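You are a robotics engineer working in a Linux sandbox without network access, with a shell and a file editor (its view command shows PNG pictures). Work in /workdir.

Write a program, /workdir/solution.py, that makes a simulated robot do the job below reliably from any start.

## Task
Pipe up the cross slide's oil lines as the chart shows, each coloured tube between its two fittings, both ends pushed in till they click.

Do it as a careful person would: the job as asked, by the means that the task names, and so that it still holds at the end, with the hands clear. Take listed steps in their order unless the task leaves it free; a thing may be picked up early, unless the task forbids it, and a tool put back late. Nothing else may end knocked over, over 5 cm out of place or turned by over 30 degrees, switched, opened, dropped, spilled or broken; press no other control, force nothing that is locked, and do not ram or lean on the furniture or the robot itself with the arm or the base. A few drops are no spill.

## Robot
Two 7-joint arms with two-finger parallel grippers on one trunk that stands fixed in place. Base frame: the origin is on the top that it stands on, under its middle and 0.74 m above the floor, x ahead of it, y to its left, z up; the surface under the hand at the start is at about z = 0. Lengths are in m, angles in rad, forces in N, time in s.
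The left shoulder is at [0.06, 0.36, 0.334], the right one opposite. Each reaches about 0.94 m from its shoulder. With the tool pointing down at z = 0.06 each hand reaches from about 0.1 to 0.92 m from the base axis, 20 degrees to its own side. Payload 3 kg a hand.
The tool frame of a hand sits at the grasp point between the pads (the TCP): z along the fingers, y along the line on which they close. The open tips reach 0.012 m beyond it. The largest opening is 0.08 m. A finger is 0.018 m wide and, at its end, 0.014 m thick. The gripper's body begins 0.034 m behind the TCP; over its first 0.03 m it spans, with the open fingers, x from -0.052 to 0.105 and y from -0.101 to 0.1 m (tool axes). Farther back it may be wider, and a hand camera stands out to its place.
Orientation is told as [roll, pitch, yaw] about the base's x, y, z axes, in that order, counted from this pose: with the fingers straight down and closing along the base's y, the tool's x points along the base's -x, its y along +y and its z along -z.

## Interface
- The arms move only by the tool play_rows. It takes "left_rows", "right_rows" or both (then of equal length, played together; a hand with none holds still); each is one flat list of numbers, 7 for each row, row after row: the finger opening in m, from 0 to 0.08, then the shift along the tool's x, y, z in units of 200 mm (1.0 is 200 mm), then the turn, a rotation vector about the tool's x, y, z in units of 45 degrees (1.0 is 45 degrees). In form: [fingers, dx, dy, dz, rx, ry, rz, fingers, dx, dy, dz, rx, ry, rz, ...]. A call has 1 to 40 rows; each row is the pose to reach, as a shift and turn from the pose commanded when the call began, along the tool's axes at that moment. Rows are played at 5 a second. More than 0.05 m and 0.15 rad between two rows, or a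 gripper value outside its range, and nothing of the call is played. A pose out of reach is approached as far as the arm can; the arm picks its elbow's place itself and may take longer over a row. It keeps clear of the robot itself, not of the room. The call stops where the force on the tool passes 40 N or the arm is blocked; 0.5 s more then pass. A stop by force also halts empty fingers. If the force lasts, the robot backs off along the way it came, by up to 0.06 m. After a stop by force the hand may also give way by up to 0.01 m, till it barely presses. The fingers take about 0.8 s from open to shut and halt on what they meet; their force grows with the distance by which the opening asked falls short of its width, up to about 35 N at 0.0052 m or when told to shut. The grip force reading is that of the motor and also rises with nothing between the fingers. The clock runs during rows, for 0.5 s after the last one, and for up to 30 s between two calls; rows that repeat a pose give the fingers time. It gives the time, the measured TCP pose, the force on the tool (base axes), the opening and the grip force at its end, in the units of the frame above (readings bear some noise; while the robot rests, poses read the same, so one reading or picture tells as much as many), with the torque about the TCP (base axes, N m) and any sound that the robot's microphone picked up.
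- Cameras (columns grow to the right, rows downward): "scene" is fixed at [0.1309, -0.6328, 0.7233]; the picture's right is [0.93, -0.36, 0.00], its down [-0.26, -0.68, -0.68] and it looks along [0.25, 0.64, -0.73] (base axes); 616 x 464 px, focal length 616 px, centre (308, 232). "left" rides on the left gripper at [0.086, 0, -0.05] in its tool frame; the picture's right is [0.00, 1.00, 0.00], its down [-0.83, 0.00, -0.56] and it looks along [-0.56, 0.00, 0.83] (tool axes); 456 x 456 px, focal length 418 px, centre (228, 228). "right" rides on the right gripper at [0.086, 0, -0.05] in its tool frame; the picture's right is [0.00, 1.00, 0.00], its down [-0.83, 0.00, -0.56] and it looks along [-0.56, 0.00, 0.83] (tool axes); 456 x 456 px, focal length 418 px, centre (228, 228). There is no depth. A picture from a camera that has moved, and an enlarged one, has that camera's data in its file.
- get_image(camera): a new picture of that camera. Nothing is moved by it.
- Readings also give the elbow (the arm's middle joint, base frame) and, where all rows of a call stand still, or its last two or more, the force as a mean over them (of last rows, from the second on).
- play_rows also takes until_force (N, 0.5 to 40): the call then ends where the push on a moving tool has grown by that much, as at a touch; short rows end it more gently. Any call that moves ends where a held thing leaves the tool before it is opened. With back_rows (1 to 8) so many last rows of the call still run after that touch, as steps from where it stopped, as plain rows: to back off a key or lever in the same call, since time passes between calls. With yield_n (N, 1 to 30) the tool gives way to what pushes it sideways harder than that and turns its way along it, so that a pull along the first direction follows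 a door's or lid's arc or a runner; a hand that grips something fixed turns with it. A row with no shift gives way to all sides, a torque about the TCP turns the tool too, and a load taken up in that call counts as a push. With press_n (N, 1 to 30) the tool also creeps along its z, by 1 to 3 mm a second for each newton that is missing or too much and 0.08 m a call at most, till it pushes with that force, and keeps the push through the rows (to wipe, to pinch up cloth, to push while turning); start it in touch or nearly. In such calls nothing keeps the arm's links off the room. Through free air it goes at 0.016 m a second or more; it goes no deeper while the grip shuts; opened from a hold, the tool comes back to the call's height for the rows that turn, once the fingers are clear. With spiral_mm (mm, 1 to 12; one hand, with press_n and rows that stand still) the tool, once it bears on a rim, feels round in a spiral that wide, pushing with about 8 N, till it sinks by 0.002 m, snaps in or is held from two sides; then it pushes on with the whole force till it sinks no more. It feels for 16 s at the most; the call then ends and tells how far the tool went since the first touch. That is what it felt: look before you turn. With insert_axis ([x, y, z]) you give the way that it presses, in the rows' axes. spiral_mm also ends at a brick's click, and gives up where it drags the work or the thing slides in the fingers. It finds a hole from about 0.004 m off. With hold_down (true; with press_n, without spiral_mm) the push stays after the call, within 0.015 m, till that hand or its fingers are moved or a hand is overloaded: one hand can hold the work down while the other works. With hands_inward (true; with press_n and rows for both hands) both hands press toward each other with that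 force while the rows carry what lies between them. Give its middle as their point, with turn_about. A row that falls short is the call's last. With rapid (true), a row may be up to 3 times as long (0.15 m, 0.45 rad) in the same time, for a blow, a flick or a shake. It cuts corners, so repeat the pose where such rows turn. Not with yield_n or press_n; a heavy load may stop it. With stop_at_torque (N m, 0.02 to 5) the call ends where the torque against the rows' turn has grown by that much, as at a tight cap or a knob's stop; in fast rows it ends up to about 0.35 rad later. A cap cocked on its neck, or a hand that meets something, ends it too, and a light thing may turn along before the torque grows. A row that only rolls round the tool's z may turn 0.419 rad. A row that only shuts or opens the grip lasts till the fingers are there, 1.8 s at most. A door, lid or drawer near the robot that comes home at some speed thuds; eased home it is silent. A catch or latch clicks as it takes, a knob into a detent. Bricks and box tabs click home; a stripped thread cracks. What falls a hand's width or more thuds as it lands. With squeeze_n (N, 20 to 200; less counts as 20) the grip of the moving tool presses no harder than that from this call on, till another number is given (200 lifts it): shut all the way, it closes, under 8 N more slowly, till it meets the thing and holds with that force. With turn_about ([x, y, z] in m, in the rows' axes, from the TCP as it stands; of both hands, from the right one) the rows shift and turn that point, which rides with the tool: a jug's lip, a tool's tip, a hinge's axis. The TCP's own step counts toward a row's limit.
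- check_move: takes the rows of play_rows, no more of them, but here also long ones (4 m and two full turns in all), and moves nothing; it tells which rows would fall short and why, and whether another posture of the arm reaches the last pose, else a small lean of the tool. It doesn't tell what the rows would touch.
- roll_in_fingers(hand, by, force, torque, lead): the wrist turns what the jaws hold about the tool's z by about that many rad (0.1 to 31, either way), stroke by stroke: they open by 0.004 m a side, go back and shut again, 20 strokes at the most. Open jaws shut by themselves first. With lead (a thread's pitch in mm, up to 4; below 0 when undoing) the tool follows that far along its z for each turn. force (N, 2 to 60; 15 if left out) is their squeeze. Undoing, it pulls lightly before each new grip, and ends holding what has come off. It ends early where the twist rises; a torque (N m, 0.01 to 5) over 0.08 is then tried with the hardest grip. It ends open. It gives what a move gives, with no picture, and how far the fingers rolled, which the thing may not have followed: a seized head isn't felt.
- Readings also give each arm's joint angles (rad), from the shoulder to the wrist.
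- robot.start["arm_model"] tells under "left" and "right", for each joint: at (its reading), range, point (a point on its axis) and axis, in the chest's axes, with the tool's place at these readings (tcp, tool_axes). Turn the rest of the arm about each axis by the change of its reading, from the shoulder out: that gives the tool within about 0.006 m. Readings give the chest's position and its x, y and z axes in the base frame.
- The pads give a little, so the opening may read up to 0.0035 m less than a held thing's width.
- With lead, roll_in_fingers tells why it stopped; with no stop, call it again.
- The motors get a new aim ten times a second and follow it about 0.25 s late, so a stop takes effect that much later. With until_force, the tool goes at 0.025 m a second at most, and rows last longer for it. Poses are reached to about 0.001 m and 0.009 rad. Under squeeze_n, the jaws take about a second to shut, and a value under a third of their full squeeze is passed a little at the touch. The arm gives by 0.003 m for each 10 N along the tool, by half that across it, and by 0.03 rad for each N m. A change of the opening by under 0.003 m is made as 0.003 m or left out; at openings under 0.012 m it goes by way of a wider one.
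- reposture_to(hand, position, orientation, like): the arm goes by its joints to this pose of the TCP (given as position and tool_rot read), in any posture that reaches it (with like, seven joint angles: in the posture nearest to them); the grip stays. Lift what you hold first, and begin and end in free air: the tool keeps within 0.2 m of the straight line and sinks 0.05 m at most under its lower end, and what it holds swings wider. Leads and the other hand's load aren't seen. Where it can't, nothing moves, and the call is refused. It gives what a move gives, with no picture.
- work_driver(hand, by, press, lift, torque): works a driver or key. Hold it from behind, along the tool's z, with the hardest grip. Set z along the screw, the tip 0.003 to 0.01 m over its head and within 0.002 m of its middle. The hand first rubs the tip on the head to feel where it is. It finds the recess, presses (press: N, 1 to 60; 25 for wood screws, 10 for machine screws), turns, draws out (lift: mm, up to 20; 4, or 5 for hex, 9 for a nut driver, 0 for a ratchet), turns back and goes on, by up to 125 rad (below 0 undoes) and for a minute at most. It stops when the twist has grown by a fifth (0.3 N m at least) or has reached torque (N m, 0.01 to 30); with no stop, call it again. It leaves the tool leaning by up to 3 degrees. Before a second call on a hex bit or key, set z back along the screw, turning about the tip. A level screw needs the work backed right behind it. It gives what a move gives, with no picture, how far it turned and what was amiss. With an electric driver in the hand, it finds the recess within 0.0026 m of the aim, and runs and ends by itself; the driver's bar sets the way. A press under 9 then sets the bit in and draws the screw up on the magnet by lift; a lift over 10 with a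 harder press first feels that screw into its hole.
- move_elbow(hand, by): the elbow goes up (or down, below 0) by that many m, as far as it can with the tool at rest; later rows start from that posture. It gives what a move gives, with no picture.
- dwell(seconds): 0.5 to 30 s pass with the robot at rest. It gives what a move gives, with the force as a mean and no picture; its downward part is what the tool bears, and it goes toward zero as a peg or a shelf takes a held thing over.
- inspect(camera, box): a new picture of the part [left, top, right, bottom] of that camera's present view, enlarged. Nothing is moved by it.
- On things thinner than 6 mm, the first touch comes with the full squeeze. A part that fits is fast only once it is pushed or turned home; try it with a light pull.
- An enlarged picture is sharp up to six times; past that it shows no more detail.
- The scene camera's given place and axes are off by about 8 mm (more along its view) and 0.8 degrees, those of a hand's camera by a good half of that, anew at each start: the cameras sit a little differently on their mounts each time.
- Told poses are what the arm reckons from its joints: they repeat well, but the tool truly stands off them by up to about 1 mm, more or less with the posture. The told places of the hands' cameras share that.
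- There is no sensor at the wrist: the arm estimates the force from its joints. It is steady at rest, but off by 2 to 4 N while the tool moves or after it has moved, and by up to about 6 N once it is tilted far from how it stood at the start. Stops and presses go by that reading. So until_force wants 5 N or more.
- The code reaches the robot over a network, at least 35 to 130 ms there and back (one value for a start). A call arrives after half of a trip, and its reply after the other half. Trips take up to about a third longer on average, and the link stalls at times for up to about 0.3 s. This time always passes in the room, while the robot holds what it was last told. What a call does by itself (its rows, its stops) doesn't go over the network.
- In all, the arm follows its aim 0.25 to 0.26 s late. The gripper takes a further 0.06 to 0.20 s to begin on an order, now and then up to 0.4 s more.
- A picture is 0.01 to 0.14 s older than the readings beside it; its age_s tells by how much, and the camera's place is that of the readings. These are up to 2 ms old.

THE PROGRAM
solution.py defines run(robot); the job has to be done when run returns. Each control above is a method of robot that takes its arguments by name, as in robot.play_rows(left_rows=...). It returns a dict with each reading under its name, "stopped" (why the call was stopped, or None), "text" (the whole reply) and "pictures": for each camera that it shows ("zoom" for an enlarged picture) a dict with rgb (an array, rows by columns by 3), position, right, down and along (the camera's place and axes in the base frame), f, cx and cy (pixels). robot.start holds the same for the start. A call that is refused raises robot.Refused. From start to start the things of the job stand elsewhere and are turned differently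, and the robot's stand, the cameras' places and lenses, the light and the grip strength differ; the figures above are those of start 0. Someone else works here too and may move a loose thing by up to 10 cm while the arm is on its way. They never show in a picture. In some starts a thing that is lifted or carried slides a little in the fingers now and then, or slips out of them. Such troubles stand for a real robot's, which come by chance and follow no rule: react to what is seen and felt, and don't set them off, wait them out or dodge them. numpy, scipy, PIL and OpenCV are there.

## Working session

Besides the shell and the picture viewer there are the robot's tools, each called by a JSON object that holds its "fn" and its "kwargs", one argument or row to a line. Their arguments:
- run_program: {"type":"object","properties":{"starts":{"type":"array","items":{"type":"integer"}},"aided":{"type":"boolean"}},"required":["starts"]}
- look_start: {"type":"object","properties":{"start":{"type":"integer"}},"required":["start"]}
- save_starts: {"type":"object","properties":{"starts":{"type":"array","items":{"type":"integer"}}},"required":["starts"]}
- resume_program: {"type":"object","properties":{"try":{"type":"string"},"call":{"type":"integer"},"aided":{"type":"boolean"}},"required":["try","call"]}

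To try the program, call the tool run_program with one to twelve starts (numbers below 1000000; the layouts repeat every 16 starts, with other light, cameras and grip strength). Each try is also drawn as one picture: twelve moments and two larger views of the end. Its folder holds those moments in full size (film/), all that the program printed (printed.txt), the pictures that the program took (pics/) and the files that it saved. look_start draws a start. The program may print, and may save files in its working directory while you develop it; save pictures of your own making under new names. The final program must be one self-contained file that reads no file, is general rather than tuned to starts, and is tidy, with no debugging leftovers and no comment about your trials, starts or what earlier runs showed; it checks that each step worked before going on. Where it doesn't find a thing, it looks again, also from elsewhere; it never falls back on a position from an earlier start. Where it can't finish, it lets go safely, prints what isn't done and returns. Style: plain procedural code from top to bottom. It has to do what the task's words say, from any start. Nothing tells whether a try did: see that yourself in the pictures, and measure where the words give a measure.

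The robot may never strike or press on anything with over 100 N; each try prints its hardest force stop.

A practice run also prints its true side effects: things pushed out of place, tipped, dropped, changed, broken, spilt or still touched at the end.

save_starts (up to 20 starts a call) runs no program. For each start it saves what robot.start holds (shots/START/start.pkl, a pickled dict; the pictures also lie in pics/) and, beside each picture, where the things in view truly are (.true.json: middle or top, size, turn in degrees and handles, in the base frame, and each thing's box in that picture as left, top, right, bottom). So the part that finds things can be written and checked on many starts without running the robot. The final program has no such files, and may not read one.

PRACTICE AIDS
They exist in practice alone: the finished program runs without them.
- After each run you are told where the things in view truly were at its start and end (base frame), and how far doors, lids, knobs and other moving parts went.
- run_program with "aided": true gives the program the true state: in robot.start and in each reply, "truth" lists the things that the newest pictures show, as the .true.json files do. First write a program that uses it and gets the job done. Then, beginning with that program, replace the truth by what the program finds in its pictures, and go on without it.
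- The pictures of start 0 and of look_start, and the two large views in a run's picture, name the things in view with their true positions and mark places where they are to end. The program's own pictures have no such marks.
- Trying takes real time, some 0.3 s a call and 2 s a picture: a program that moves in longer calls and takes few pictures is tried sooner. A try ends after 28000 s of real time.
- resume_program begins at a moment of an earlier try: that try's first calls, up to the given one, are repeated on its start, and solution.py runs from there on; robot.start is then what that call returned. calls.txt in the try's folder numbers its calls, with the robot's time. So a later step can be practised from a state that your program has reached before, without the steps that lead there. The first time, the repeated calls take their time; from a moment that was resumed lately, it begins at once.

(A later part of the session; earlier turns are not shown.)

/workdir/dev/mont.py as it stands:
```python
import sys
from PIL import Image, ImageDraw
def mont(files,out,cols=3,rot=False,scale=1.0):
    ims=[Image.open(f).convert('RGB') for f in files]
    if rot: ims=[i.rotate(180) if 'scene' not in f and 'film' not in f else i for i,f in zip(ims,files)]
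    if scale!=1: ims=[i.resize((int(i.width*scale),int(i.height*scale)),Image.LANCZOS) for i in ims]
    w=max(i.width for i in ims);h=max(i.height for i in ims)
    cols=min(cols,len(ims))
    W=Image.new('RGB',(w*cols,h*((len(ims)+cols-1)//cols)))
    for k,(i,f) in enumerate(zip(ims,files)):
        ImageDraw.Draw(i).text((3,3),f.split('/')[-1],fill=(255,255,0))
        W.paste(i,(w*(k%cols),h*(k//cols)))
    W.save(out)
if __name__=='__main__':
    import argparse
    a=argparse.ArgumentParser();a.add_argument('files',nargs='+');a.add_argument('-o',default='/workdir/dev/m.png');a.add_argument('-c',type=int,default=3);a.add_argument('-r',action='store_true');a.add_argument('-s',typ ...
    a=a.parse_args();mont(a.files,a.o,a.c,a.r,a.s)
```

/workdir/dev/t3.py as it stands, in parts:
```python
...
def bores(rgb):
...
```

```bash
cd /workdir; cat > dev/src.py <<'E'
"""Pipe up the cross slide's oil lines as the chart shows."""
from types import SimpleNamespace

import cv2
import numpy as np
from scipy import ndimage
from scipy.optimize import least_squares, linear_sum_assignment
from scipy.spatial.transform import Rotation
import pickle, time  #DBG
def log(*a):  #DBG
    with open('log.txt', 'a') as f:  #DBG
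        print(f'[{cell.calls} {cell.reply.get("t", 0):.0f}]', *[np.round(x, 4).tolist() if isinstance(x, (np.ndarray, float, np.floating)) else x for x in a], file=f)  #DBG
def keep(tag, **data):  #DBG
    with open('data.pkl', 'ab') as f:  #DBG
        pickle.dump(dict(data, tag=tag, call=cell.calls), f)  #DBG

HANDS = ('left', 'right')
SIDE = {'left': 1, 'right': -1}
OTHER = {'left': 'right', 'right': 'left'}

# The hand: its camera in the tool frame, and the tilt at which that looks straight down.
FINGERS_DOWN = np.diag([-1.0, 1.0, -1.0])
CAMERA_PLACE = np.array([0.086, 0.0, -0.05])
CAMERA_AHEAD = np.array([-0.5634, 0.0, 0.8262])
PLUMB = np.arcsin(0.5634)

# The tops of the fittings, from the foot of the manifold's middle.
FITTINGS = {
    'OUT': (0.108, 0.135, 0.040),
    'GIB': (0.112, 0.029, 0.048), 'NUT': (0.112, -0.055, 0.048), 'STOP': (0.112, -0.139, 0.048),
    'WAY': (0.175, -0.013, 0.048), 'SCREW': (0.175, -0.097, 0.048),
    'IN': (0.0, 0.10, 0.034), '1': (0.0, 0.06, 0.034), '2': (0.0, 0.02, 0.034),
    '3': (0.0, -0.02, 0.034), '4': (0.0, -0.06, 0.034), '5': (0.0, -0.10, 0.034),
}

cell = SimpleNamespace()


# ---------------------------------------------------------------- moving
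# A pose is [x, y, z, yaw, tilt]: the line on which the fingers close always stays level.

def axes_of(pose):
    return Rotation.from_euler('xyz', [0, pose[4], pose[3]]).as_matrix() @ FINGERS_DOWN


def pose_at(point, yaw=0.0, tilt=0.0, offset=(0, 0, 0)):
    """The pose that brings the place `offset` of the tool frame to `point`."""
    pose = np.array([*point, yaw, tilt], float)
    pose[:3] -= axes_of(pose) @ offset
    return pose


def raised(pose, by):
    return pose + [0, 0, by, 0, 0]


def wrap(angle, about=0.0):
    return about + (angle - about + np.pi) % (2 * np.pi) - np.pi


def note(reply):
    """Take the readings of a reply over."""
    cell.reply = reply
    for hand in HANDS:
        axes = Rotation.from_euler('xyz', reply[hand + '_tool_rot']).as_matrix() @ FINGERS_DOWN
        yaw = wrap(np.arctan2(-axes[0, 1], axes[1, 1]), cell.pose[hand][3])
        cell.axes[hand] = axes
        cell.pose[hand] = np.array([*reply[hand + '_position'], yaw, np.arctan2(axes[2, 0], -axes[2, 2])])
    if 'heard: pop' in reply.get('text', ''):
        cell.popped = True


def rows_for(hand, poses):
    here, axes = cell.pose[hand], cell.axes[hand]
    rows = []
    for pose in poses:
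        turn = Rotation.from_matrix(axes.T @ axes_of(pose)).as_rotvec()
        rows += [cell.opening[hand], *((pose[:3] - here[:3]) @ axes / 0.2), *(turn / (np.pi / 4))]
    return {hand + '_rows': [float(value) for value in rows]}


def path_through(poses, speed):
    """Steps along a chain of poses that start and end gently."""
    poses = np.array(poses)
    legs = np.diff(poses, axis=0)
    steps = np.maximum(np.linalg.norm(legs[:, :3], axis=1) / (speed / 5), np.linalg.norm(legs[:, 3:], axis=1) / 0.13)
    marks = np.r_[0, np.cumsum(steps + 1e-6)]
    count = int(np.ceil(marks[-1])) + 2
    pace = np.minimum(np.minimum(np.arange(1, count + 1), np.arange(count, 0, -1)), 3)
    done = np.cumsum(pace) / pace.sum() * marks[-1]
    return list(np.transpose([np.interp(done, marks, column) for column in poses.T]))


def move(hand, *poses, speed=0.22, **stops):
    """Move a hand through the poses; tell whether it arrived."""
    path = path_through([cell.pose[hand], *poses], speed)
    for first in range(0, len(path), 40):
        note(cell.robot.play_rows(**rows_for(hand, path[first:first + 40]), **stops))
        cell.calls += 1  #DBG
        if cell.reply['stopped']:
            break
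    miss = cell.pose[hand] - poses[-1]
    log(hand, 'to', poses[-1], 'miss', np.round(miss * 1000, 1), 'q', np.round(cell.reply[hand + '_joint angles'], 2), 'F', np.round(cell.reply[hand + '_ft_force'], 1), 'w', cell.reply[hand + '_gripper_width'], cell.reply['stopped'] or '', [l for l in cell.reply['text'].split('\n') if not l.startswith(('left', 'right', 'chest', 't:', 'truth'))] or '')  #DBG
    return not cell.reply['stopped'] and np.linalg.norm(miss[:3]) < 0.008 and np.abs(miss[3:]).max() < 0.06


def set_fingers(hand, opening):
    """Open or shut the fingers; give the width that they end at."""
    cell.opening[hand] = opening
    note(cell.robot.play_rows(**{hand + '_rows': [opening, 0, 0, 0, 0, 0, 0] * 3}))
    cell.calls += 1  #DBG
    log(hand, 'fingers', opening, width(hand), cell.reply[hand + '_gripper_force'], cell.reply[hand + '_ft_force'])  #DBG
    return width(hand)


def width(hand):
    return cell.reply[hand + '_gripper_width']


def park(hand):
    here = cell.pose[hand]
    return move(hand, raised(here, max(0.36 - here[2], 0.0)), pose_at((0.40, 0.58 * SIDE[hand], 0.38), 0, PLUMB))


# ---------------------------------------------------------------- pictures

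def view_pose(target, distance, yaw=0.0, tilt=PLUMB):
    return pose_at(target, yaw, tilt, CAMERA_PLACE + distance * CAMERA_AHEAD)


def remounted(picture, error):
    axes = picture['axes']
    return dict(picture, eye=picture['eye'] + axes @ error[:3], axes=axes @ Rotation.from_rotvec(error[3:]).as_matrix())


def shoot(hand, box=None):
    """A picture from a hand's camera, or an enlarged part of it, with the camera's true place."""
    if box is None:
        raw = cell.robot.get_image(camera=hand)['pictures'][hand]
    else:
        raw = cell.robot.inspect(camera=hand, box=box)['pictures']['zoom']
    cell.calls += 1  #DBG
    picture = dict(rgb=np.asarray(raw['rgb'], np.float32), eye=np.array(raw['position']), f=raw['f'], hand=hand,
                   axes=np.c_[raw['right'], raw['down'], raw['along']], middle=np.array([raw['cx'], raw['cy']]))
    return remounted(picture, cell.mount[hand])


def project(picture, points):
    seen = (points - picture['eye']) @ picture['axes']
    return picture['middle'] + picture['f'] * seen[..., :2] / seen[..., 2:]


def on_level(picture, pixels, z):
    """Where the rays through these pixels meet the height z."""
    rays = np.c_[(pixels - picture['middle']) / picture['f'], np.ones(len(pixels))] @ picture['axes'].T
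    return picture['eye'] + rays * (z - picture['eye'][2]) / rays[:, 2:]


def colours_at(picture, points):
    pixels = (project(picture, points) - 0.5).astype(np.float32)
    return cv2.remap(picture['rgb'], pixels, None, cv2.INTER_LINEAR, borderMode=cv2.BORDER_REPLICATE)


def level_grid(centre, half, step, z):
    span = np.arange(-half, half + step / 2, step)
    return np.stack(np.broadcast_arrays(centre[0] + span[:, None], centre[1] + span, z), -1)


def ramp(value, zero, one):
    return np.clip((value - zero) / (one - zero), 0, 1).astype(np.float32)


# ---------------------------------------------------------------- the rig

def placed(points, rig):
    """Points of the rig in the base frame; rig is [x, y, z, yaw]."""
    return Rotation.from_rotvec([0, 0, rig[3]]).apply(points) + rig[:3]


def bores_in(picture):
    """The pixels at the middles of holes in brass."""
    rgb = cv2.GaussianBlur(picture['rgb'], (0, 0), 0.6)
    rgb *= np.median(rgb.mean(2)) / np.median(rgb.reshape(-1, 3), 0)
    yellow = rgb[..., :2].min(2) - rgb[..., 2]
    brass = (yellow > 0.25 * (rgb[..., 0] + 10)) & (yellow > 18) & (rgb[..., 1] > 0.55 * rgb[..., 0])
    holes, count = ndimage.label(ndimage.binary_fill_holes(brass) & ~brass)
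    sizes = np.bincount(holes.ravel())
    labels = [label for label in range(1, count + 1) if 10 <= sizes[label] <= 900]
    return np.reshape(ndimage.center_of_mass(holes, holes, labels), (-1, 2))[:, ::-1] + 0.5


def match_rig(picture, bores, yaws):
    """The place of the rig that explains most of the bores, and pairs of fitting and pixel."""
    model = np.array(list(FITTINGS.values()))
    spots = np.array([on_level(picture, bores, z)[:, :2] for z in model[:, 2]])
    best = (0.0, None, [])
    for yaw in yaws:
        origins = spots - placed(model, [0, 0, 0, yaw])[:, None, :2]
        for origin in origins.reshape(-1, 2):
            gaps = np.linalg.norm(origins - origin, axis=2)
            score = ramp(gaps.min(1), 0.01, 0).sum()
            if score > best[0]:
                pairs = [(model[i], bores[gaps[i].argmin()]) for i in np.flatnonzero(gaps.min(1) < 0.007)]
                best = (score, np.array([*origin, 0, yaw]), pairs)
    return best[1:]


def find_rig():
    """Find the rig, and from its bores how each camera truly sits on its hand."""
    rig = None
    for hand, x, y in (('left', 0.38, 0.08), ('right', 0.38, -0.12), ('left', 0.46, 0.28), ('right', 0.28, 0.0)):
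        move(hand, view_pose((x, y, 0), 0.50))
        picture = shoot(hand)
        guess, pairs = match_rig(picture, bores_in(picture), np.radians(np.arange(-30, 31, 2)))
        park(hand)
        if len(pairs) >= 7:
            rig = guess
            break
    if rig is None:
        return False
    views = []
    for hand in HANDS:
        for distance, yaw, tilt in ((0.38, 0.0, PLUMB), (0.36, 0.9, 0.45), (0.27, 0.0, 0.1), (0.36, -0.9, 0.45)):
            move(hand, view_pose(placed((0.07, 0, 0.04), rig), distance, yaw * SIDE[hand], tilt))
            picture = shoot(hand)
            guess, pairs = match_rig(picture, bores_in(picture), rig[3] + np.radians([-2, -1, 0, 1, 2]))
            if len(pairs) >= 4 and np.linalg.norm(guess[:2] - rig[:2]) < 0.03:
                views.append((picture, *map(np.array, zip(*pairs))))
        park(hand)

    def misfit(unknown):
        errors = dict(zip(HANDS, unknown[4:].reshape(2, 6)))
        gaps = [project(remounted(picture, errors[picture['hand']]), placed(tops, unknown[:4])) - pixels
                for picture, tops, pixels in views]
        return np.r_[np.concatenate(gaps).ravel(), unknown[2] / 0.0002, unknown[4:] / np.tile([0.004] * 3 + [0.008] * 3, 2)]

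    if any(sum(view[0]['hand'] == hand for view in views) < 2 for hand in HANDS):
        return False
    fit = least_squares(misfit, np.r_[rig, np.zeros(12)], loss='soft_l1', x_scale=0.001)
    cell.rig, cell.mount = fit.x[:4], dict(zip(HANDS, fit.x[4:].reshape(2, 6)))
    log('rig', cell.rig, 'mount', np.round(fit.x[4:] * 1000, 1), [len(v[1]) for v in views], 'rms', float(np.sqrt(np.mean(fit.fun[:-13] ** 2))))  #DBG
    keep('rig', rig=cell.rig, mount=cell.mount, views=[(dict(v[0], rgb=v[0]['rgb'].astype(np.uint8)), *v[1:]) for v in views])  #DBG
    return True


def begin(robot):
    cell.robot = robot
    cell.calls = 0  #DBG
    cell.pose = {hand: np.zeros(5) for hand in HANDS}
    cell.axes = {}
    cell.opening = {hand: 0.08 for hand in HANDS}
    cell.mount = {hand: np.zeros(6) for hand in HANDS}
    cell.popped = False
    note(robot.start)
E
cat > dev/e1.py <<'E'

def snap(hand,tag,box=None):
    p=shoot(hand,box);keep(tag,pic=dict(p,rgb=p['rgb'].astype(np.uint8)),pose=cell.pose[hand]);return p
def run(robot):
    begin(robot)
    for h in HANDS: park(h)
    find_rig()
    for h,views in (('left',[(0.34,0.56),(0.34,0.28)]),('right',[(0.34,-0.42),(0.34,-0.14),(0.2,0.03)])):
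        for x,y in views:
            move(h,view_pose((x,y,0),0.45));snap(h,'survey')
        if h=='right':
            # chart
            move(h,view_pose(placed((0.30,0,0.13),cell.rig),0.42,0,-0.3));snap(h,'chart')
            for box in ([40,60,248,268],[208,60,416,268],[40,190,248,398],[208,190,416,398]): snap(h,'chartz',box)
        park(h)
    for t in (0,0.5,0.8):
        g=pose_at((0.18,0.36,0.0155),0,t)
        r=robot.check_move(**rows_for('left',[raised(g,0.2),raised(g,0.08),g]));log({k:v for k,v in r.items()})
    g=pose_at((0.18,0.1,0.0155),0,0)
    r=robot.check_move(**rows_for('left',[raised(g,0.2),raised(g,0.08),g]));log({k:v for k,v in r.items()})
E
cat dev/src.py dev/e1.py > solution.py
```

```text
(no output)
```

{"fn": "run_program", "kwargs": {
  "starts": [16,24],
  "aided": true
}}

```text
start 16: the program ran to its end; ended at 65 s after 45 calls; force stops 0; side effects: none; picture: runs/014_start16/film.png
truly, at the start (base frame, m): red oil tube middle [0.247, -0.193, 0.005]; red tube end middle [0.163, -0.126, 0.006], turned -120.0 degrees; red tube end middle [0.139, -0.17, 0.006], turned -120.0 degrees; yellow oil tube middle [0.295, 0.268, 0.006]; yellow tube end middle [0.227, 0.252, 0.009], turned -110.0 degrees; yellow tube end middle [0.192, 0.226, 0.006], turned -122.0 degrees; green oil tube middle [0.353, -0.232, 0.003]; green tube end middle [0.244, -0.24, 0.006], turned -72.0 degrees; green tube end middle [0.259, -0.288, 0.006], turned -72.0 degrees; white oil tube middle [0.368, 0.597, 0.003]; white tube end middle [0.262, 0.57, 0.006], turned -63.0 degrees; white tube end middle [0.285, 0.526, 0.006], turned -63.0 degrees; orange oil tube middle [0.295, 0.324, 0.003]; orange tube end middle [0.196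, 0.371, 0.006], turned -102.0 degrees; orange tube end middle [0.186, 0.322, 0.006], turned -102.0 degrees; black oil tube middle [0.25, -0.069, 0.003]
truly, at the end (base frame, m): red oil tube middle [0.247, -0.193, 0.005]; red tube end middle [0.163, -0.126, 0.006], turned -120.0 degrees; red tube end middle [0.139, -0.17, 0.006], turned -120.0 degrees; yellow oil tube middle [0.295, 0.268, 0.006]; yellow tube end middle [0.227, 0.252, 0.009], turned -110.0 degrees; yellow tube end middle [0.192, 0.226, 0.006], turned -122.0 degrees; green oil tube middle [0.353, -0.232, 0.003]; green tube end middle [0.244, -0.24, 0.006], turned -72.0 degrees; green tube end middle [0.259, -0.288, 0.006], turned -72.0 degrees; white oil tube middle [0.368, 0.597, 0.003]; white tube end middle [0.262, 0.57, 0.006], turned -63.0 degrees; white tube end middle [0.285, 0.526, 0.006], turned -63.0 degrees; orange oil tube middle [0.295, 0.324, 0.003]; orange tube end middle [0.196, 0.371, 0.006], turned -102.0 degrees; orange tube end middle [0.186, 0.322, 0.006], turned -102.0 degrees; black oil tube middle [0.25, -0.069, 0.003]

start 24: the program ran to its end; ended at 68 s after 45 calls; force stops 0; side effects: none; picture: runs/014_start24/film.png
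truly, at the start (base frame, m): red oil tube middle [0.334, -0.208, 0.003]; red tube end middle [0.236, -0.16, 0.006], turned -102.0 degrees; red tube end middle [0.226, -0.209, 0.006], turned -102.0 degrees; yellow oil tube middle [0.279, 0.208, 0.003]; yellow tube end middle [0.18, 0.19, 0.006], turned -81.0 degrees; yellow tube end middle [0.188, 0.14, 0.006], turned -81.0 degrees; green oil tube middle [0.435, -0.414, 0.003]; green tube end middle [0.352, -0.342, 0.006], turned -118.0 degrees; green tube end middle [0.329, -0.387, 0.006], turned -118.0 degrees; white oil tube middle [0.376, 0.445, 0.003]; white tube end middle [0.308, 0.53, 0.006], turned -129.0 degrees; white tube end middle [0.277, 0.491, 0.006], turned -129.0 degrees; orange oil tube middle [0.287, 0.355, 0.003]; orange tube end middle [0.18, 0.374, 0.006], turned -87.0 degrees; orange tube end middle [0.183, 0.324, 0.006], turned -87.0 degrees; black oil tube middle [0.3, 0.021, 0.03]
truly, at the end (base frame, m): red oil tube middle [0.334, -0.208, 0.003]; red tube end middle [0.236, -0.16, 0.006], turned -102.0 degrees; red tube end middle [0.226, -0.209, 0.006], turned -102.0 degrees; yellow oil tube middle [0.279, 0.208, 0.003]; yellow tube end middle [0.18, 0.19, 0.006], turned -81.0 degrees; yellow tube end middle [0.188, 0.14, 0.006], turned -81.0 degrees; green oil tube middle [0.435, -0.414, 0.003]; green tube end middle [0.352, -0.342, 0.006], turned -118.0 degrees; green tube end middle [0.329, -0.387, 0.006], turned -118.0 degrees; white oil tube middle [0.376, 0.445, 0.003]; white tube end middle [0.308, 0.53, 0.006], turned -129.0 degrees; white tube end middle [0.277, 0.491, 0.006], turned -129.0 degrees; orange oil tube middle [0.287, 0.355, 0.003]; orange tube end middle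 [0.18, 0.374, 0.006], turned -87.0 degrees; orange tube end middle [0.183, 0.324, 0.006], turned -87.0 degrees; black oil tube middle [0.3, 0.021, 0.03]
```

```bash
cd /workdir; cut -c1-420 runs/014_start16/log.txt | grep -v "^\[.*\] \(left\|right\) to" ; grep " to " runs/014_start16/log.txt | cut -c1-200 | sed -n '1,16p'; grep rig runs/014_start24/log.txt; python3 dev/mont.py -r -c 5 -s 0.75 $(ls runs/014_start16/pics/*.png | grep -v 000_)
```

```text
[23 45] rig [0.2691, 0.1002, -0.0, -0.0007] mount [1.4, 0.2, -4.7, 5.6, 7.9, -7.8, -1.1, -5.6, 12.9, 2.8, 6.4, 0.9] [10, 12, 12, 10, 11, 10, 5, 9] rms 0.5264
[41 65] {'stopped': None, 'text': 'left hand would fall short: row 1, 2, 3 (row 1: joint 4 at its end (1 is at the shoulder); short by 0.106 m and 0.192 rad; no clear posture reaches the last pose from here)', 'left hand would fall short': 'row 1, 2, 3 (row 1: joint 4 at its end (1 is at the shoulder); short by 0.106 m and 0.192 rad; no clear posture reaches the last pose from here)', 'truth': [{'name': 'red oil tube
[41 65] {'stopped': None, 'text': 'left hand would fall short: row 1, 2, 3 (row 1: joint 4 at its end (1 is at the shoulder); short by 0.041 m and 0.017 rad; no clear posture reaches the last pose from here; it does with the tool turned by [0.0, 0.524, 0.0] rad about the base axes)', 'left hand would fall short': 'row 1, 2, 3 (row 1: joint 4 at its end (1 is at the shoulder); short by 0.041 m and 0.017 rad; no clear 
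[41 65] {'stopped': None, 'text': "left hand would fall short: row 3 (row 3: the arm would meet the robot's body; short by 0.035 m and 0.0 rad; no clear posture reaches the last pose from here; it does with the tool turned by [-0.122, 0.192, 0.14] rad about the base axes)", 'left hand would fall short': "row 3 (row 3: the arm would meet the robot's body; short by 0.035 m and 0.0 rad; no clear posture reaches the last
[41 65] {'stopped': None, 'text': 'every row is in reach', 'every row is in reach': '', 'truth': [{'name': 'red oil tube', 'centre': [0.247, -0.193, 0.005], 'corners': [[0.179, -0.135, 0.006], [0.154, -0.179, 0.006], [0.301, -0.237, 0.01], [0.317, -0.2, 0.004]], 'top_z': 0.01}, {'name': 'red tube end', 'centre': [0.163, -0.126, 0.006], 'size': [0.014, 0.012, 0.04], 'yaw': -120.0, 'tilt': 90, 'foot_top_z': [0.0, 0.012
[1 3] left to [0.4, 0.58, 0.38, 0.0, 0.5985] miss [0.1, 0.1, 0.8, 1.1, -1.5] q [-0.24, -0.12, -0.2, 2.06, -0.26, 1.76, -0.4] F [-1.3, 0.3, 0.4] w 0.0799  
[2 6] right to [0.4, -0.58, 0.38, 0.0, 0.5985] miss [0.2, -0.6, 0.1, 2.2, -0.5] q [-0.05, -0.13, -0.37, 2.05, -0.27, 1.76, -0.39] F [0.0, 0.2, 0.4] w 0.0799  
[3 10] left to [0.4229, 0.08, 0.4102, 0.0, 0.5985] miss [-1.2, -0.5, -1.5, 0.9, 1.5] q [0.19, 0.01, 0.33, 1.84, 0.29, 1.82, 0.52] F [0.0, 1.1, -0.2] w 0.0799  
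[5 13] left to [0.4, 0.58, 0.38, 0.0, 0.5985] miss [0.9, 0.3, 0.9, 3.1, 2.5] q [-0.22, -0.12, -0.21, 2.05, -0.26, 1.76, -0.4] F [-1.1, 0.5, -0.5] w 0.0799  
[6 17] left to [0.3844, 0.0951, 0.3302, 0.0, 0.5985] miss [-1.7, -0.1, -1.2, -1.1, -6.5] q [0.21, -0.08, 0.33, 2.14, 0.31, 1.6, 0.45] F [-1.3, 0.3, -0.4] w 0.0799  
[8 19] left to [0.3431, 0.097, 0.3136, 0.9, 0.45] miss [-0.1, 0.4, -0.3, -1.0, 4.0] q [0.17, -0.47, 0.36, 2.58, 0.66, 1.19, 1.08] F [-0.7, -0.6, 0.7] w 0.0799  
[10 22] left to [0.293, 0.0951, 0.2188, 0.0, 0.1] miss [-0.0, 0.1, -0.0, -5.5, 3.0] q [0.3, -0.44, 0.55, 2.76, 0.39, 0.87, 0.53] F [-0.2, -0.7, 0.7] w 0.0799  
[12 25] left to [0.3431, 0.0931, 0.3136, -0.9, 0.45] miss [0.3, 1.1, 0.2, 1.7, 0.0] q [0.32, -0.2, 0.44, 2.28, 0.01, 1.49, -0.17] F [-0.4, 0.9, -1.0] w 0.0799  
[14 28] left to [0.4, 0.58, 0.38, 0.0, 0.5985] miss [-1.4, 0.1, -0.5, -0.3, -3.5] q [-0.22, -0.13, -0.22, 2.07, -0.26, 1.75, -0.4] F [-0.1, -1.1, 0.0] w 0.0799  
[15 32] right to [0.3844, 0.0951, 0.3302, -0.0, 0.5985] miss [0.7, 0.3, -2.0, 3.7, -0.5] q [0.52, 0.3, 0.32, 1.69, 0.34, 1.58, 0.78] F [-0.2, -1.7, -0.4] w 0.0799  
[17 35] right to [0.3431, 0.0931, 0.3136, -0.9, 0.45] miss [0.4, -0.3, 0.3, -4.0, 4.0] q [0.55, -0.06, 0.34, 2.23, 0.58, 0.95, 1.46] F [0.0, 0.1, 0.8] w 0.0799  
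[19 38] right to [0.293, 0.0951, 0.2188, -0.0, 0.1] miss [-0.0, 0.0, 0.4, 0.0, -3.0] q [0.64, 0.08, 0.44, 2.29, 0.07, 0.83, 1.03] F [1.5, 0.1, -1.4] w 0.0799  
[21 40] right to [0.3431, 0.097, 0.3136, 0.9, 0.45] miss [0.2, -0.1, -0.4, -6.9, 2.0] q [0.65, 0.29, 0.39, 1.72, -0.04, 1.61, 0.17] F [0.3, 0.1, -1.7] w 0.0799  
[23 45] right to [0.4, -0.58, 0.38, 0.0, 0.5985] miss [3.5, 0.3, 2.2, 7.8, 3.5] q [-0.07, -0.12, -0.35, 2.05, -0.28, 1.77, -0.39] F [-2.8, 0.2, 0.9] w 0.0799  
[24 46] left to [0.3829, 0.56, 0.3602, 0.0, 0.5985] miss [-0.4, 0.3, -0.0, -2.9, 5.5] q [-0.21, -0.18, -0.2, 2.17, -0.26, 1.71, -0.36] F [-1.3, -0.4, -0.7] w 0.0799  
[26 49] left to [0.3829, 0.28, 0.3602, 0.0, 0.5985] miss [1.6, -0.3, -0.3, 2.3, -1.5] q [0.04, -0.29, 0.12, 2.27, 0.12, 1.74, 0.14] F [-1.2, -1.1, -0.4] w 0.0799  
[2 6] right to [0.4, -0.58, 0.38, 0.0, 0.5985] miss [-0.4, -0.5, 0.5, -0.8, -1.5] q [-0.14, -0.13, -0.28, 2.06, -0.27, 1.76, -0.39] F [0.8, 1.1, -0.2] w 0.08  
[15 34] right to [0.4344, 0.0482, 0.3302, -0.0, 0.5985] miss [-0.1, 0.1, -1.4, 1.2, -1.5] q [0.41, 0.32, 0.33, 1.66, 0.29, 1.63, 0.69] F [0.2, 0.2, -1.1] w 0.08  
[17 36] right to [0.3931, 0.0463, 0.3136, -0.9, 0.45] miss [0.7, 0.1, -0.3, 1.9, 2.0] q [0.43, -0.06, 0.32, 2.22, 0.56, 1.02, 1.34] F [0.0, 0.2, 0.3] w 0.08  
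[19 39] right to [0.3431, 0.0482, 0.2188, -0.0, 0.1] miss [-0.4, 0.6, 0.9, -1.8, 3.0] q [0.52, 0.04, 0.42, 2.33, 0.09, 0.84, 0.89] F [-0.1, 0.9, 0.8] w 0.08  
[21 42] right to [0.3931, 0.0501, 0.3136, 0.9, 0.45] miss [-0.6, -1.0, -0.6, -4.0, -8.0] q [0.5, 0.25, 0.43, 1.77, -0.09, 1.59, 0.06] F [-0.6, 0.0, -1.2] w 0.08  
[23 47] right to [0.4, -0.58, 0.38, 0.0, 0.5985] miss [1.2, 0.0, 2.2, 2.0, 2.5] q [-0.16, -0.12, -0.26, 2.05, -0.27, 1.76, -0.39] F [0.0, 1.4, -0.4] w 0.08  
[23 47] rig [0.319, 0.0495, -0.0, -0.0029] mount [0.8, -0.6, -1.3, 5.6, -0.5, 1.4, 0.0, -0.2, 1.6, -4.4, 1.7, -0.6] [12, 12, 11, 10, 12, 11, 11, 12] rms 0.7224
[29 55] right to [0.3829, -0.42, 0.3602, 0.0, 0.5985] miss [0.3, 0.5, -0.1, 1.9, 3.5] q [-0.04, -0.3, -0.09, 2.28, -0.09, 1.75, -0.1] F [1.3, -0.6, -0.4] w 0.08  
[31 57] right to [0.3829, -0.14, 0.3602, 0.0, 0.5985] miss [0.4, 0.3, 0.6, 3.1, -3.5] q [0.21, -0.16, 0.24, 2.15, 0.27, 1.7, 0.39] F [0.5, -0.3, -0.9] w 0.08  
[33 60] right to [0.2429, 0.03, 0.3602, 0.0, 0.5985] miss [0.6, -0.1, 0.5, -6.7, -1.5] q [0.41, -0.19, 0.48, 2.18, 0.53, 1.55, 0.74] F [1.5, -0.5, -1.6] w 0.08  
[35 62] right to [0.3873, 0.0486, 0.3692, 0.0, -0.3] miss [0.6, 0.6, -0.2, 5.0, 5.0] q [0.3, -0.23, 0.62, 2.24, -0.13, 0.91, 0.99] F [-1.1, 0.3, 1.0] w 0.08  
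[41 67] right to [0.4, -0.58, 0.38, 0.0, 0.5985] miss [-2.2, -0.4, 0.3, -3.1, -1.5] q [-0.02, -0.14, -0.4, 2.06, -0.28, 1.76, -0.38] F [0.7, 0.5, -0.9] w 0.08  
```

View /workdir/dev/m.png

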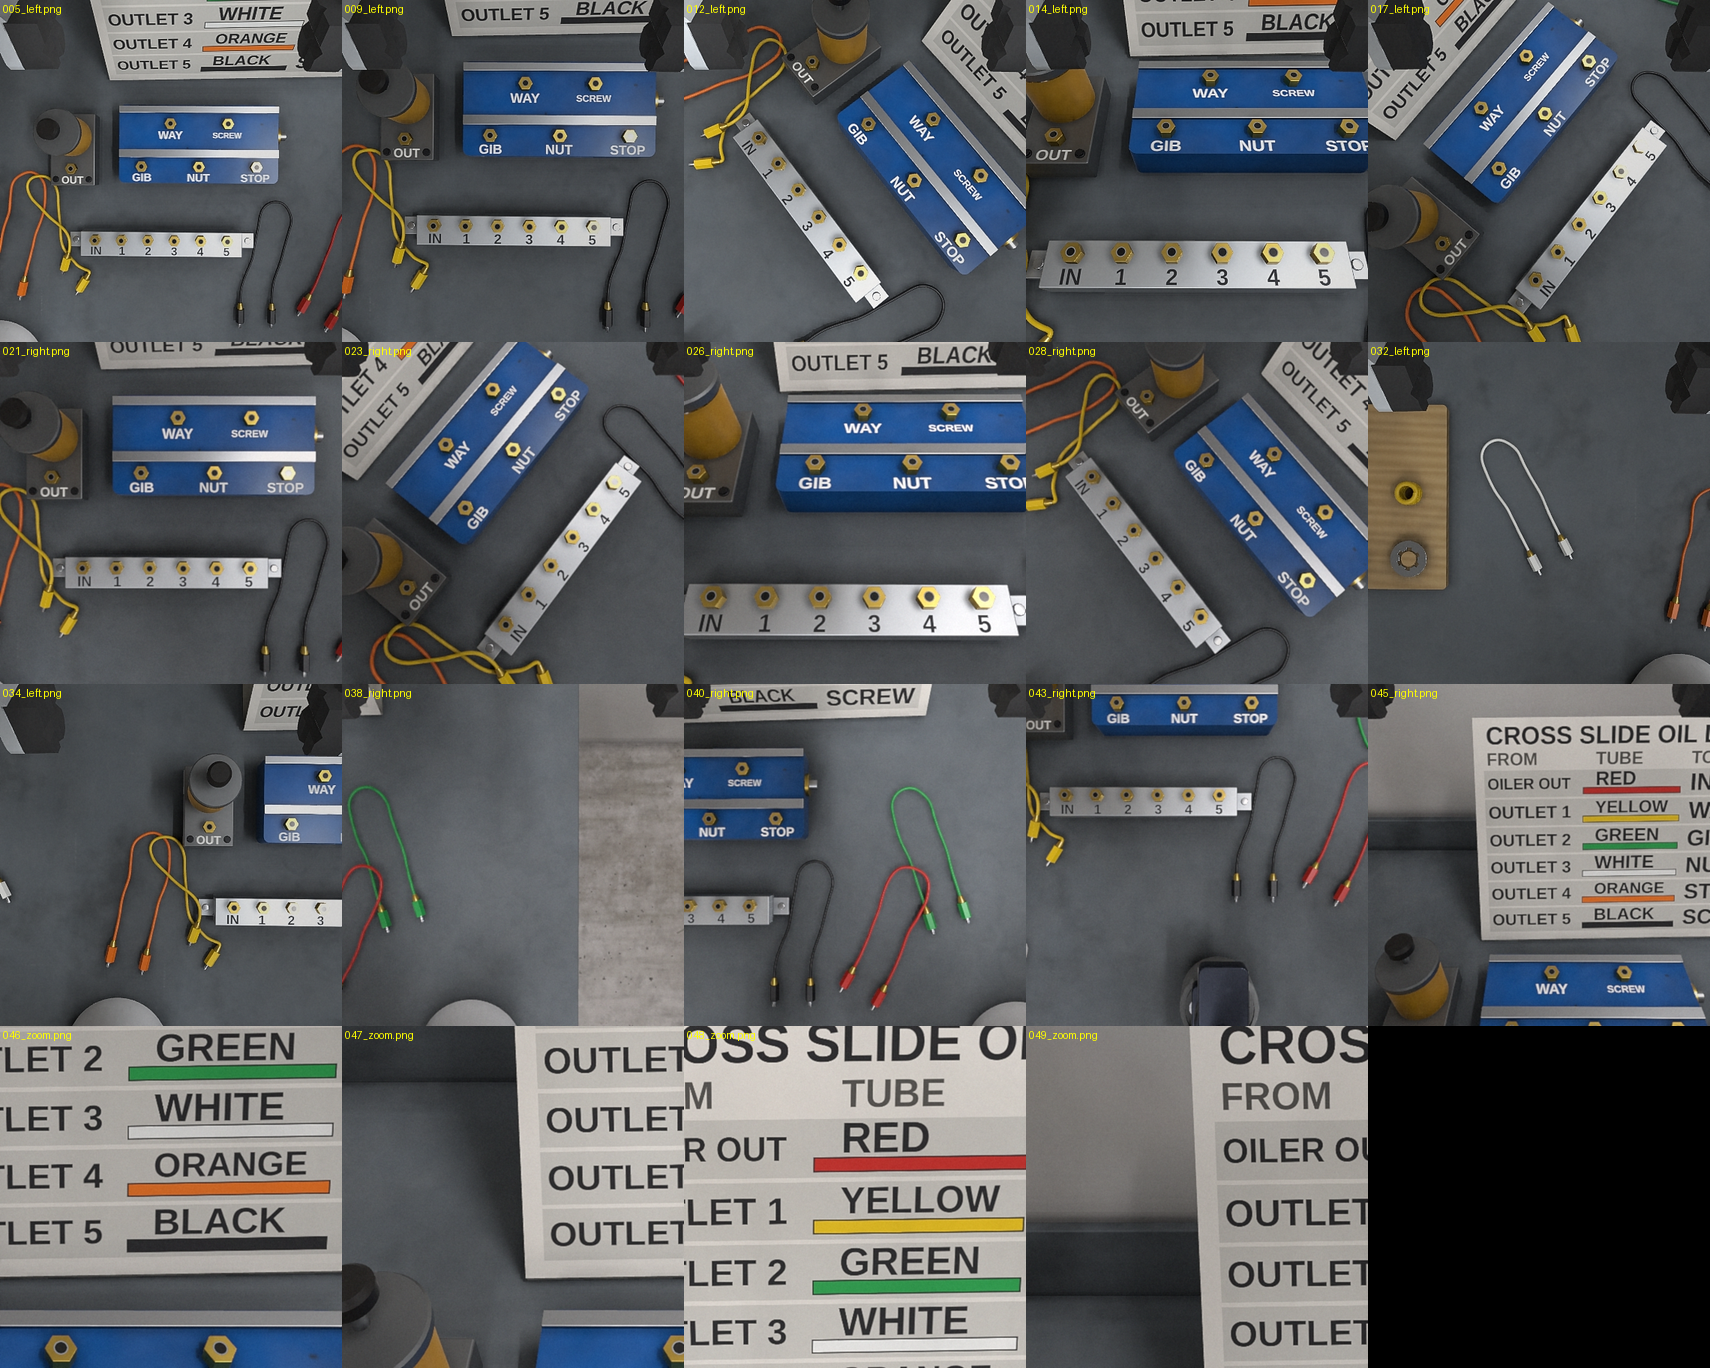

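```bash
cd /workdir; cat > dev/e2.py <<'E'

def run(robot):
    begin(robot)
    for h in HANDS: park(h)
    move('right',view_pose((0.12,0.0,0),0.50));shoot('right')
    move('right',view_pose((0.05,0.0,0.05),0.35,0,1.1));shoot('right')
    park('right')
    for y in (0.36,0.32):
      for yaw in (0,0.4,-0.4,np.pi):
        for t in ((0.5,0.65,0.8,0.9) if yaw<3 else (-0.3,-0.5)):
            out=''
            for x in np.arange(0.17,0.27,0.01):
                g=pose_at((x,y,0.0155),yaw if yaw<3 else -np.pi,t)
                r=robot.check_move(**rows_for('left',[pose_at((0.35,y,0.2),g[3]/2,t),raised(g,0.08),g]))
                k=r['text'];out+='.' if 'every row' in k else 'B' if 'body' in k else 'J'
                if out[-1]=='.':break
            log(y,yaw,t,out,x)
E
cat dev/src.py dev/e2.py > solution.py
```

```text
(no output)
```

{"fn": "run_program", "kwargs": {
  "starts": [8]
}}

```text
start 8: the program ran to its end; ended at 23 s after 163 calls; force stops 0; side effects: none; picture: runs/015_start8/film.png
truly, at the start (base frame, m): red oil tube middle [0.334, -0.208, 0.003]; red tube end middle [0.236, -0.16, 0.006], turned -102.0 degrees; red tube end middle [0.226, -0.209, 0.006], turned -102.0 degrees; yellow oil tube middle [0.279, 0.208, 0.003]; yellow tube end middle [0.18, 0.19, 0.006], turned -81.0 degrees; yellow tube end middle [0.188, 0.14, 0.006], turned -81.0 degrees; green oil tube middle [0.435, -0.414, 0.003]; green tube end middle [0.352, -0.342, 0.006], turned -118.0 degrees; green tube end middle [0.329, -0.387, 0.006], turned -118.0 degrees; white oil tube middle [0.376, 0.445, 0.003]; white tube end middle [0.308, 0.53, 0.006], turned -129.0 degrees; white tube end middle [0.277, 0.491, 0.006], turned -129.0 degrees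; orange oil tube middle [0.287, 0.355, 0.003]; orange tube end middle [0.18, 0.374, 0.006], turned -87.0 degrees; orange tube end middle [0.183, 0.324, 0.006], turned -87.0 degrees; black oil tube middle [0.3, 0.021, 0.03]
truly, at the end (base frame, m): red oil tube middle [0.334, -0.208, 0.003]; red tube end middle [0.236, -0.16, 0.006], turned -102.0 degrees; red tube end middle [0.226, -0.209, 0.006], turned -102.0 degrees; yellow oil tube middle [0.279, 0.208, 0.003]; yellow tube end middle [0.18, 0.19, 0.006], turned -81.0 degrees; yellow tube end middle [0.188, 0.14, 0.006], turned -81.0 degrees; green oil tube middle [0.435, -0.414, 0.003]; green tube end middle [0.352, -0.342, 0.006], turned -118.0 degrees; green tube end middle [0.329, -0.387, 0.006], turned -118.0 degrees; white oil tube middle [0.376, 0.445, 0.003]; white tube end middle [0.308, 0.53, 0.006], turned -129.0 degrees; white tube end middle [0.277, 0.491, 0.006], turned -129.0 degrees; orange oil tube middle [0.287, 0.355, 0.003]; orange tube end middle [0.18, 0.374, 0.006], turned -87.0 degrees; orange tube end middle [0.183, 0.324, 0.006], turned -87.0 degrees; black oil tube middle [0.3, 0.021, 0.03]
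```

```bash
cd /workdir; d=$(ls -d runs/*_start8 | tail -1); grep -v " to " $d/log.txt; python3 dev/mont.py -r -c 2 $(ls $d/pics/*.png | grep -v 000_)
```

```text
[7 16] 0.36 0 0.5 BBBBBB. 0.23
[7 16] 0.36 0 0.65 BBBB. 0.21
[7 16] 0.36 0 0.8 JBB. 0.2
[7 16] 0.36 0 0.9 BB. 0.19
[7 16] 0.36 0.4 0.5 BBBBBB. 0.23
[7 16] 0.36 0.4 0.65 BBBBB. 0.22
[7 16] 0.36 0.4 0.8 JJB. 0.2
[7 16] 0.36 0.4 0.9 BB. 0.19
[7 16] 0.36 -0.4 0.5 BBBBBB. 0.23
[7 16] 0.36 -0.4 0.65 BBBB. 0.21
[7 16] 0.36 -0.4 0.8 JJB. 0.2
[7 16] 0.36 -0.4 0.9 BBB. 0.2
[7 16] 0.36 3.1416 -0.3 BBBBBBBBBB 0.26
[7 16] 0.36 3.1416 -0.5 BBBBBBBBBB 0.26
[7 16] 0.32 0 0.5 BBBBBB. 0.23
[7 16] 0.32 0 0.65 BBBB. 0.21
[7 16] 0.32 0 0.8 JBB. 0.2
[7 16] 0.32 0 0.9 BB. 0.19
[7 16] 0.32 0.4 0.5 BBBBBB. 0.23
[7 16] 0.32 0.4 0.65 BBBB. 0.21
[7 16] 0.32 0.4 0.8 JJJ. 0.2
[7 16] 0.32 0.4 0.9 BBB. 0.2
[7 16] 0.32 -0.4 0.5 BJBBBB. 0.23
[7 16] 0.32 -0.4 0.65 BBBB. 0.21
[7 16] 0.32 -0.4 0.8 BBB. 0.2
[7 16] 0.32 -0.4 0.9 B. 0.18
[7 16] 0.32 3.1416 -0.3 BBBBBBBBBB 0.26
[7 16] 0.32 3.1416 -0.5 BBBBBBBBBB 0.26
```

View /workdir/dev/m.png

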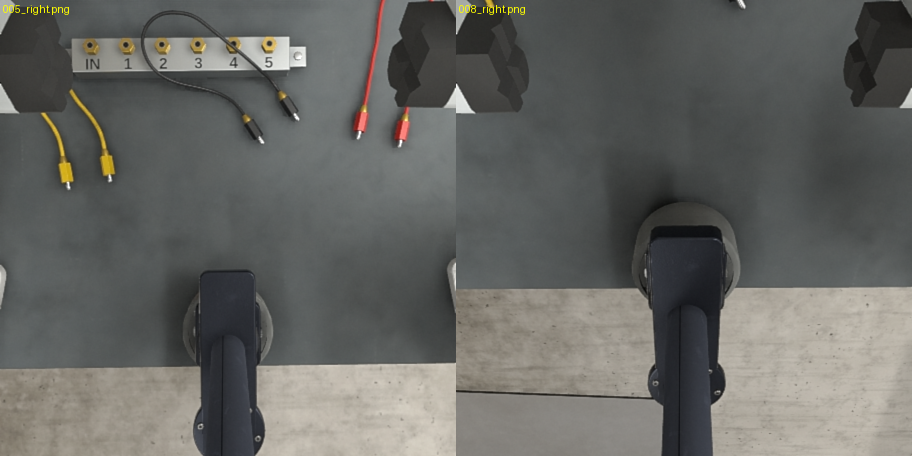

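```bash
cd /workdir; cat > dev/ld.py <<'E'
import pickle,glob,sys,numpy as np,cv2
sys.path.insert(0,'/workdir/dev')
def load(d):
    out=[]
    with open(d+'/data.pkl','rb') as f:
        while True:
            try: out.append(pickle.load(f))
            except EOFError: return out
def fl(p): return dict(p,rgb=p['rgb'].astype(np.float32))
def save(im,f='/workdir/dev/m.png'): cv2.imwrite(f,np.clip(im,0,255).astype(np.uint8)[...,::-1])
def tile(ims,cols):
    h=max(i.shape[0] for i in ims);w=max(i.shape[1] for i in ims)
    W=np.zeros((h*((len(ims)+cols-1)//cols),w*min(cols,len(ims)),3),np.uint8)
    for k,i in enumerate(ims): W[h*(k//cols):h*(k//cols)+i.shape[0],w*(k%cols):w*(k%cols)+i.shape[1]]=np.clip(i,0,255)
    return W
E
cd dev; python3 - <<'E'
from ld import *
from src import *
D=load('../runs/014_start24');r=D[0];ims=[]
for vi,z in ((0,0.04),(0,0.026)):
    p=fl(r['views'][vi][0]);p=remounted(p,r['mount'][p['hand']])
    xs=np.arange(0.26,-0.05,-0.0005);ys=np.arange(0.2,-0.21,-0.0005)
    P=np.stack(np.broadcast_arrays(xs[:,None],ys,z),-1);Q=placed(P.reshape(-1,3),r['rig']).reshape(P.shape)
    im=colours_at(p,Q).astype(np.uint8).copy()
    for x in np.arange(-40,260,20):
        i=int((260-x)*2);cv2.line(im,(0,i),(820,i),(255,0,255),1);cv2.putText(im,str(x),(0,i-2),0,.4,(255,255,0))
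    for y in np.arange(-200,200,20):
        j=int((200-y)*2);cv2.line(im,(j,0),(j,620),(255,0,255),1);cv2.putText(im,str(y),(j,10),0,.35,(255,255,0))
    ims.append(im)
save(tile(ims,2))
E
```

```text
(no output)
```

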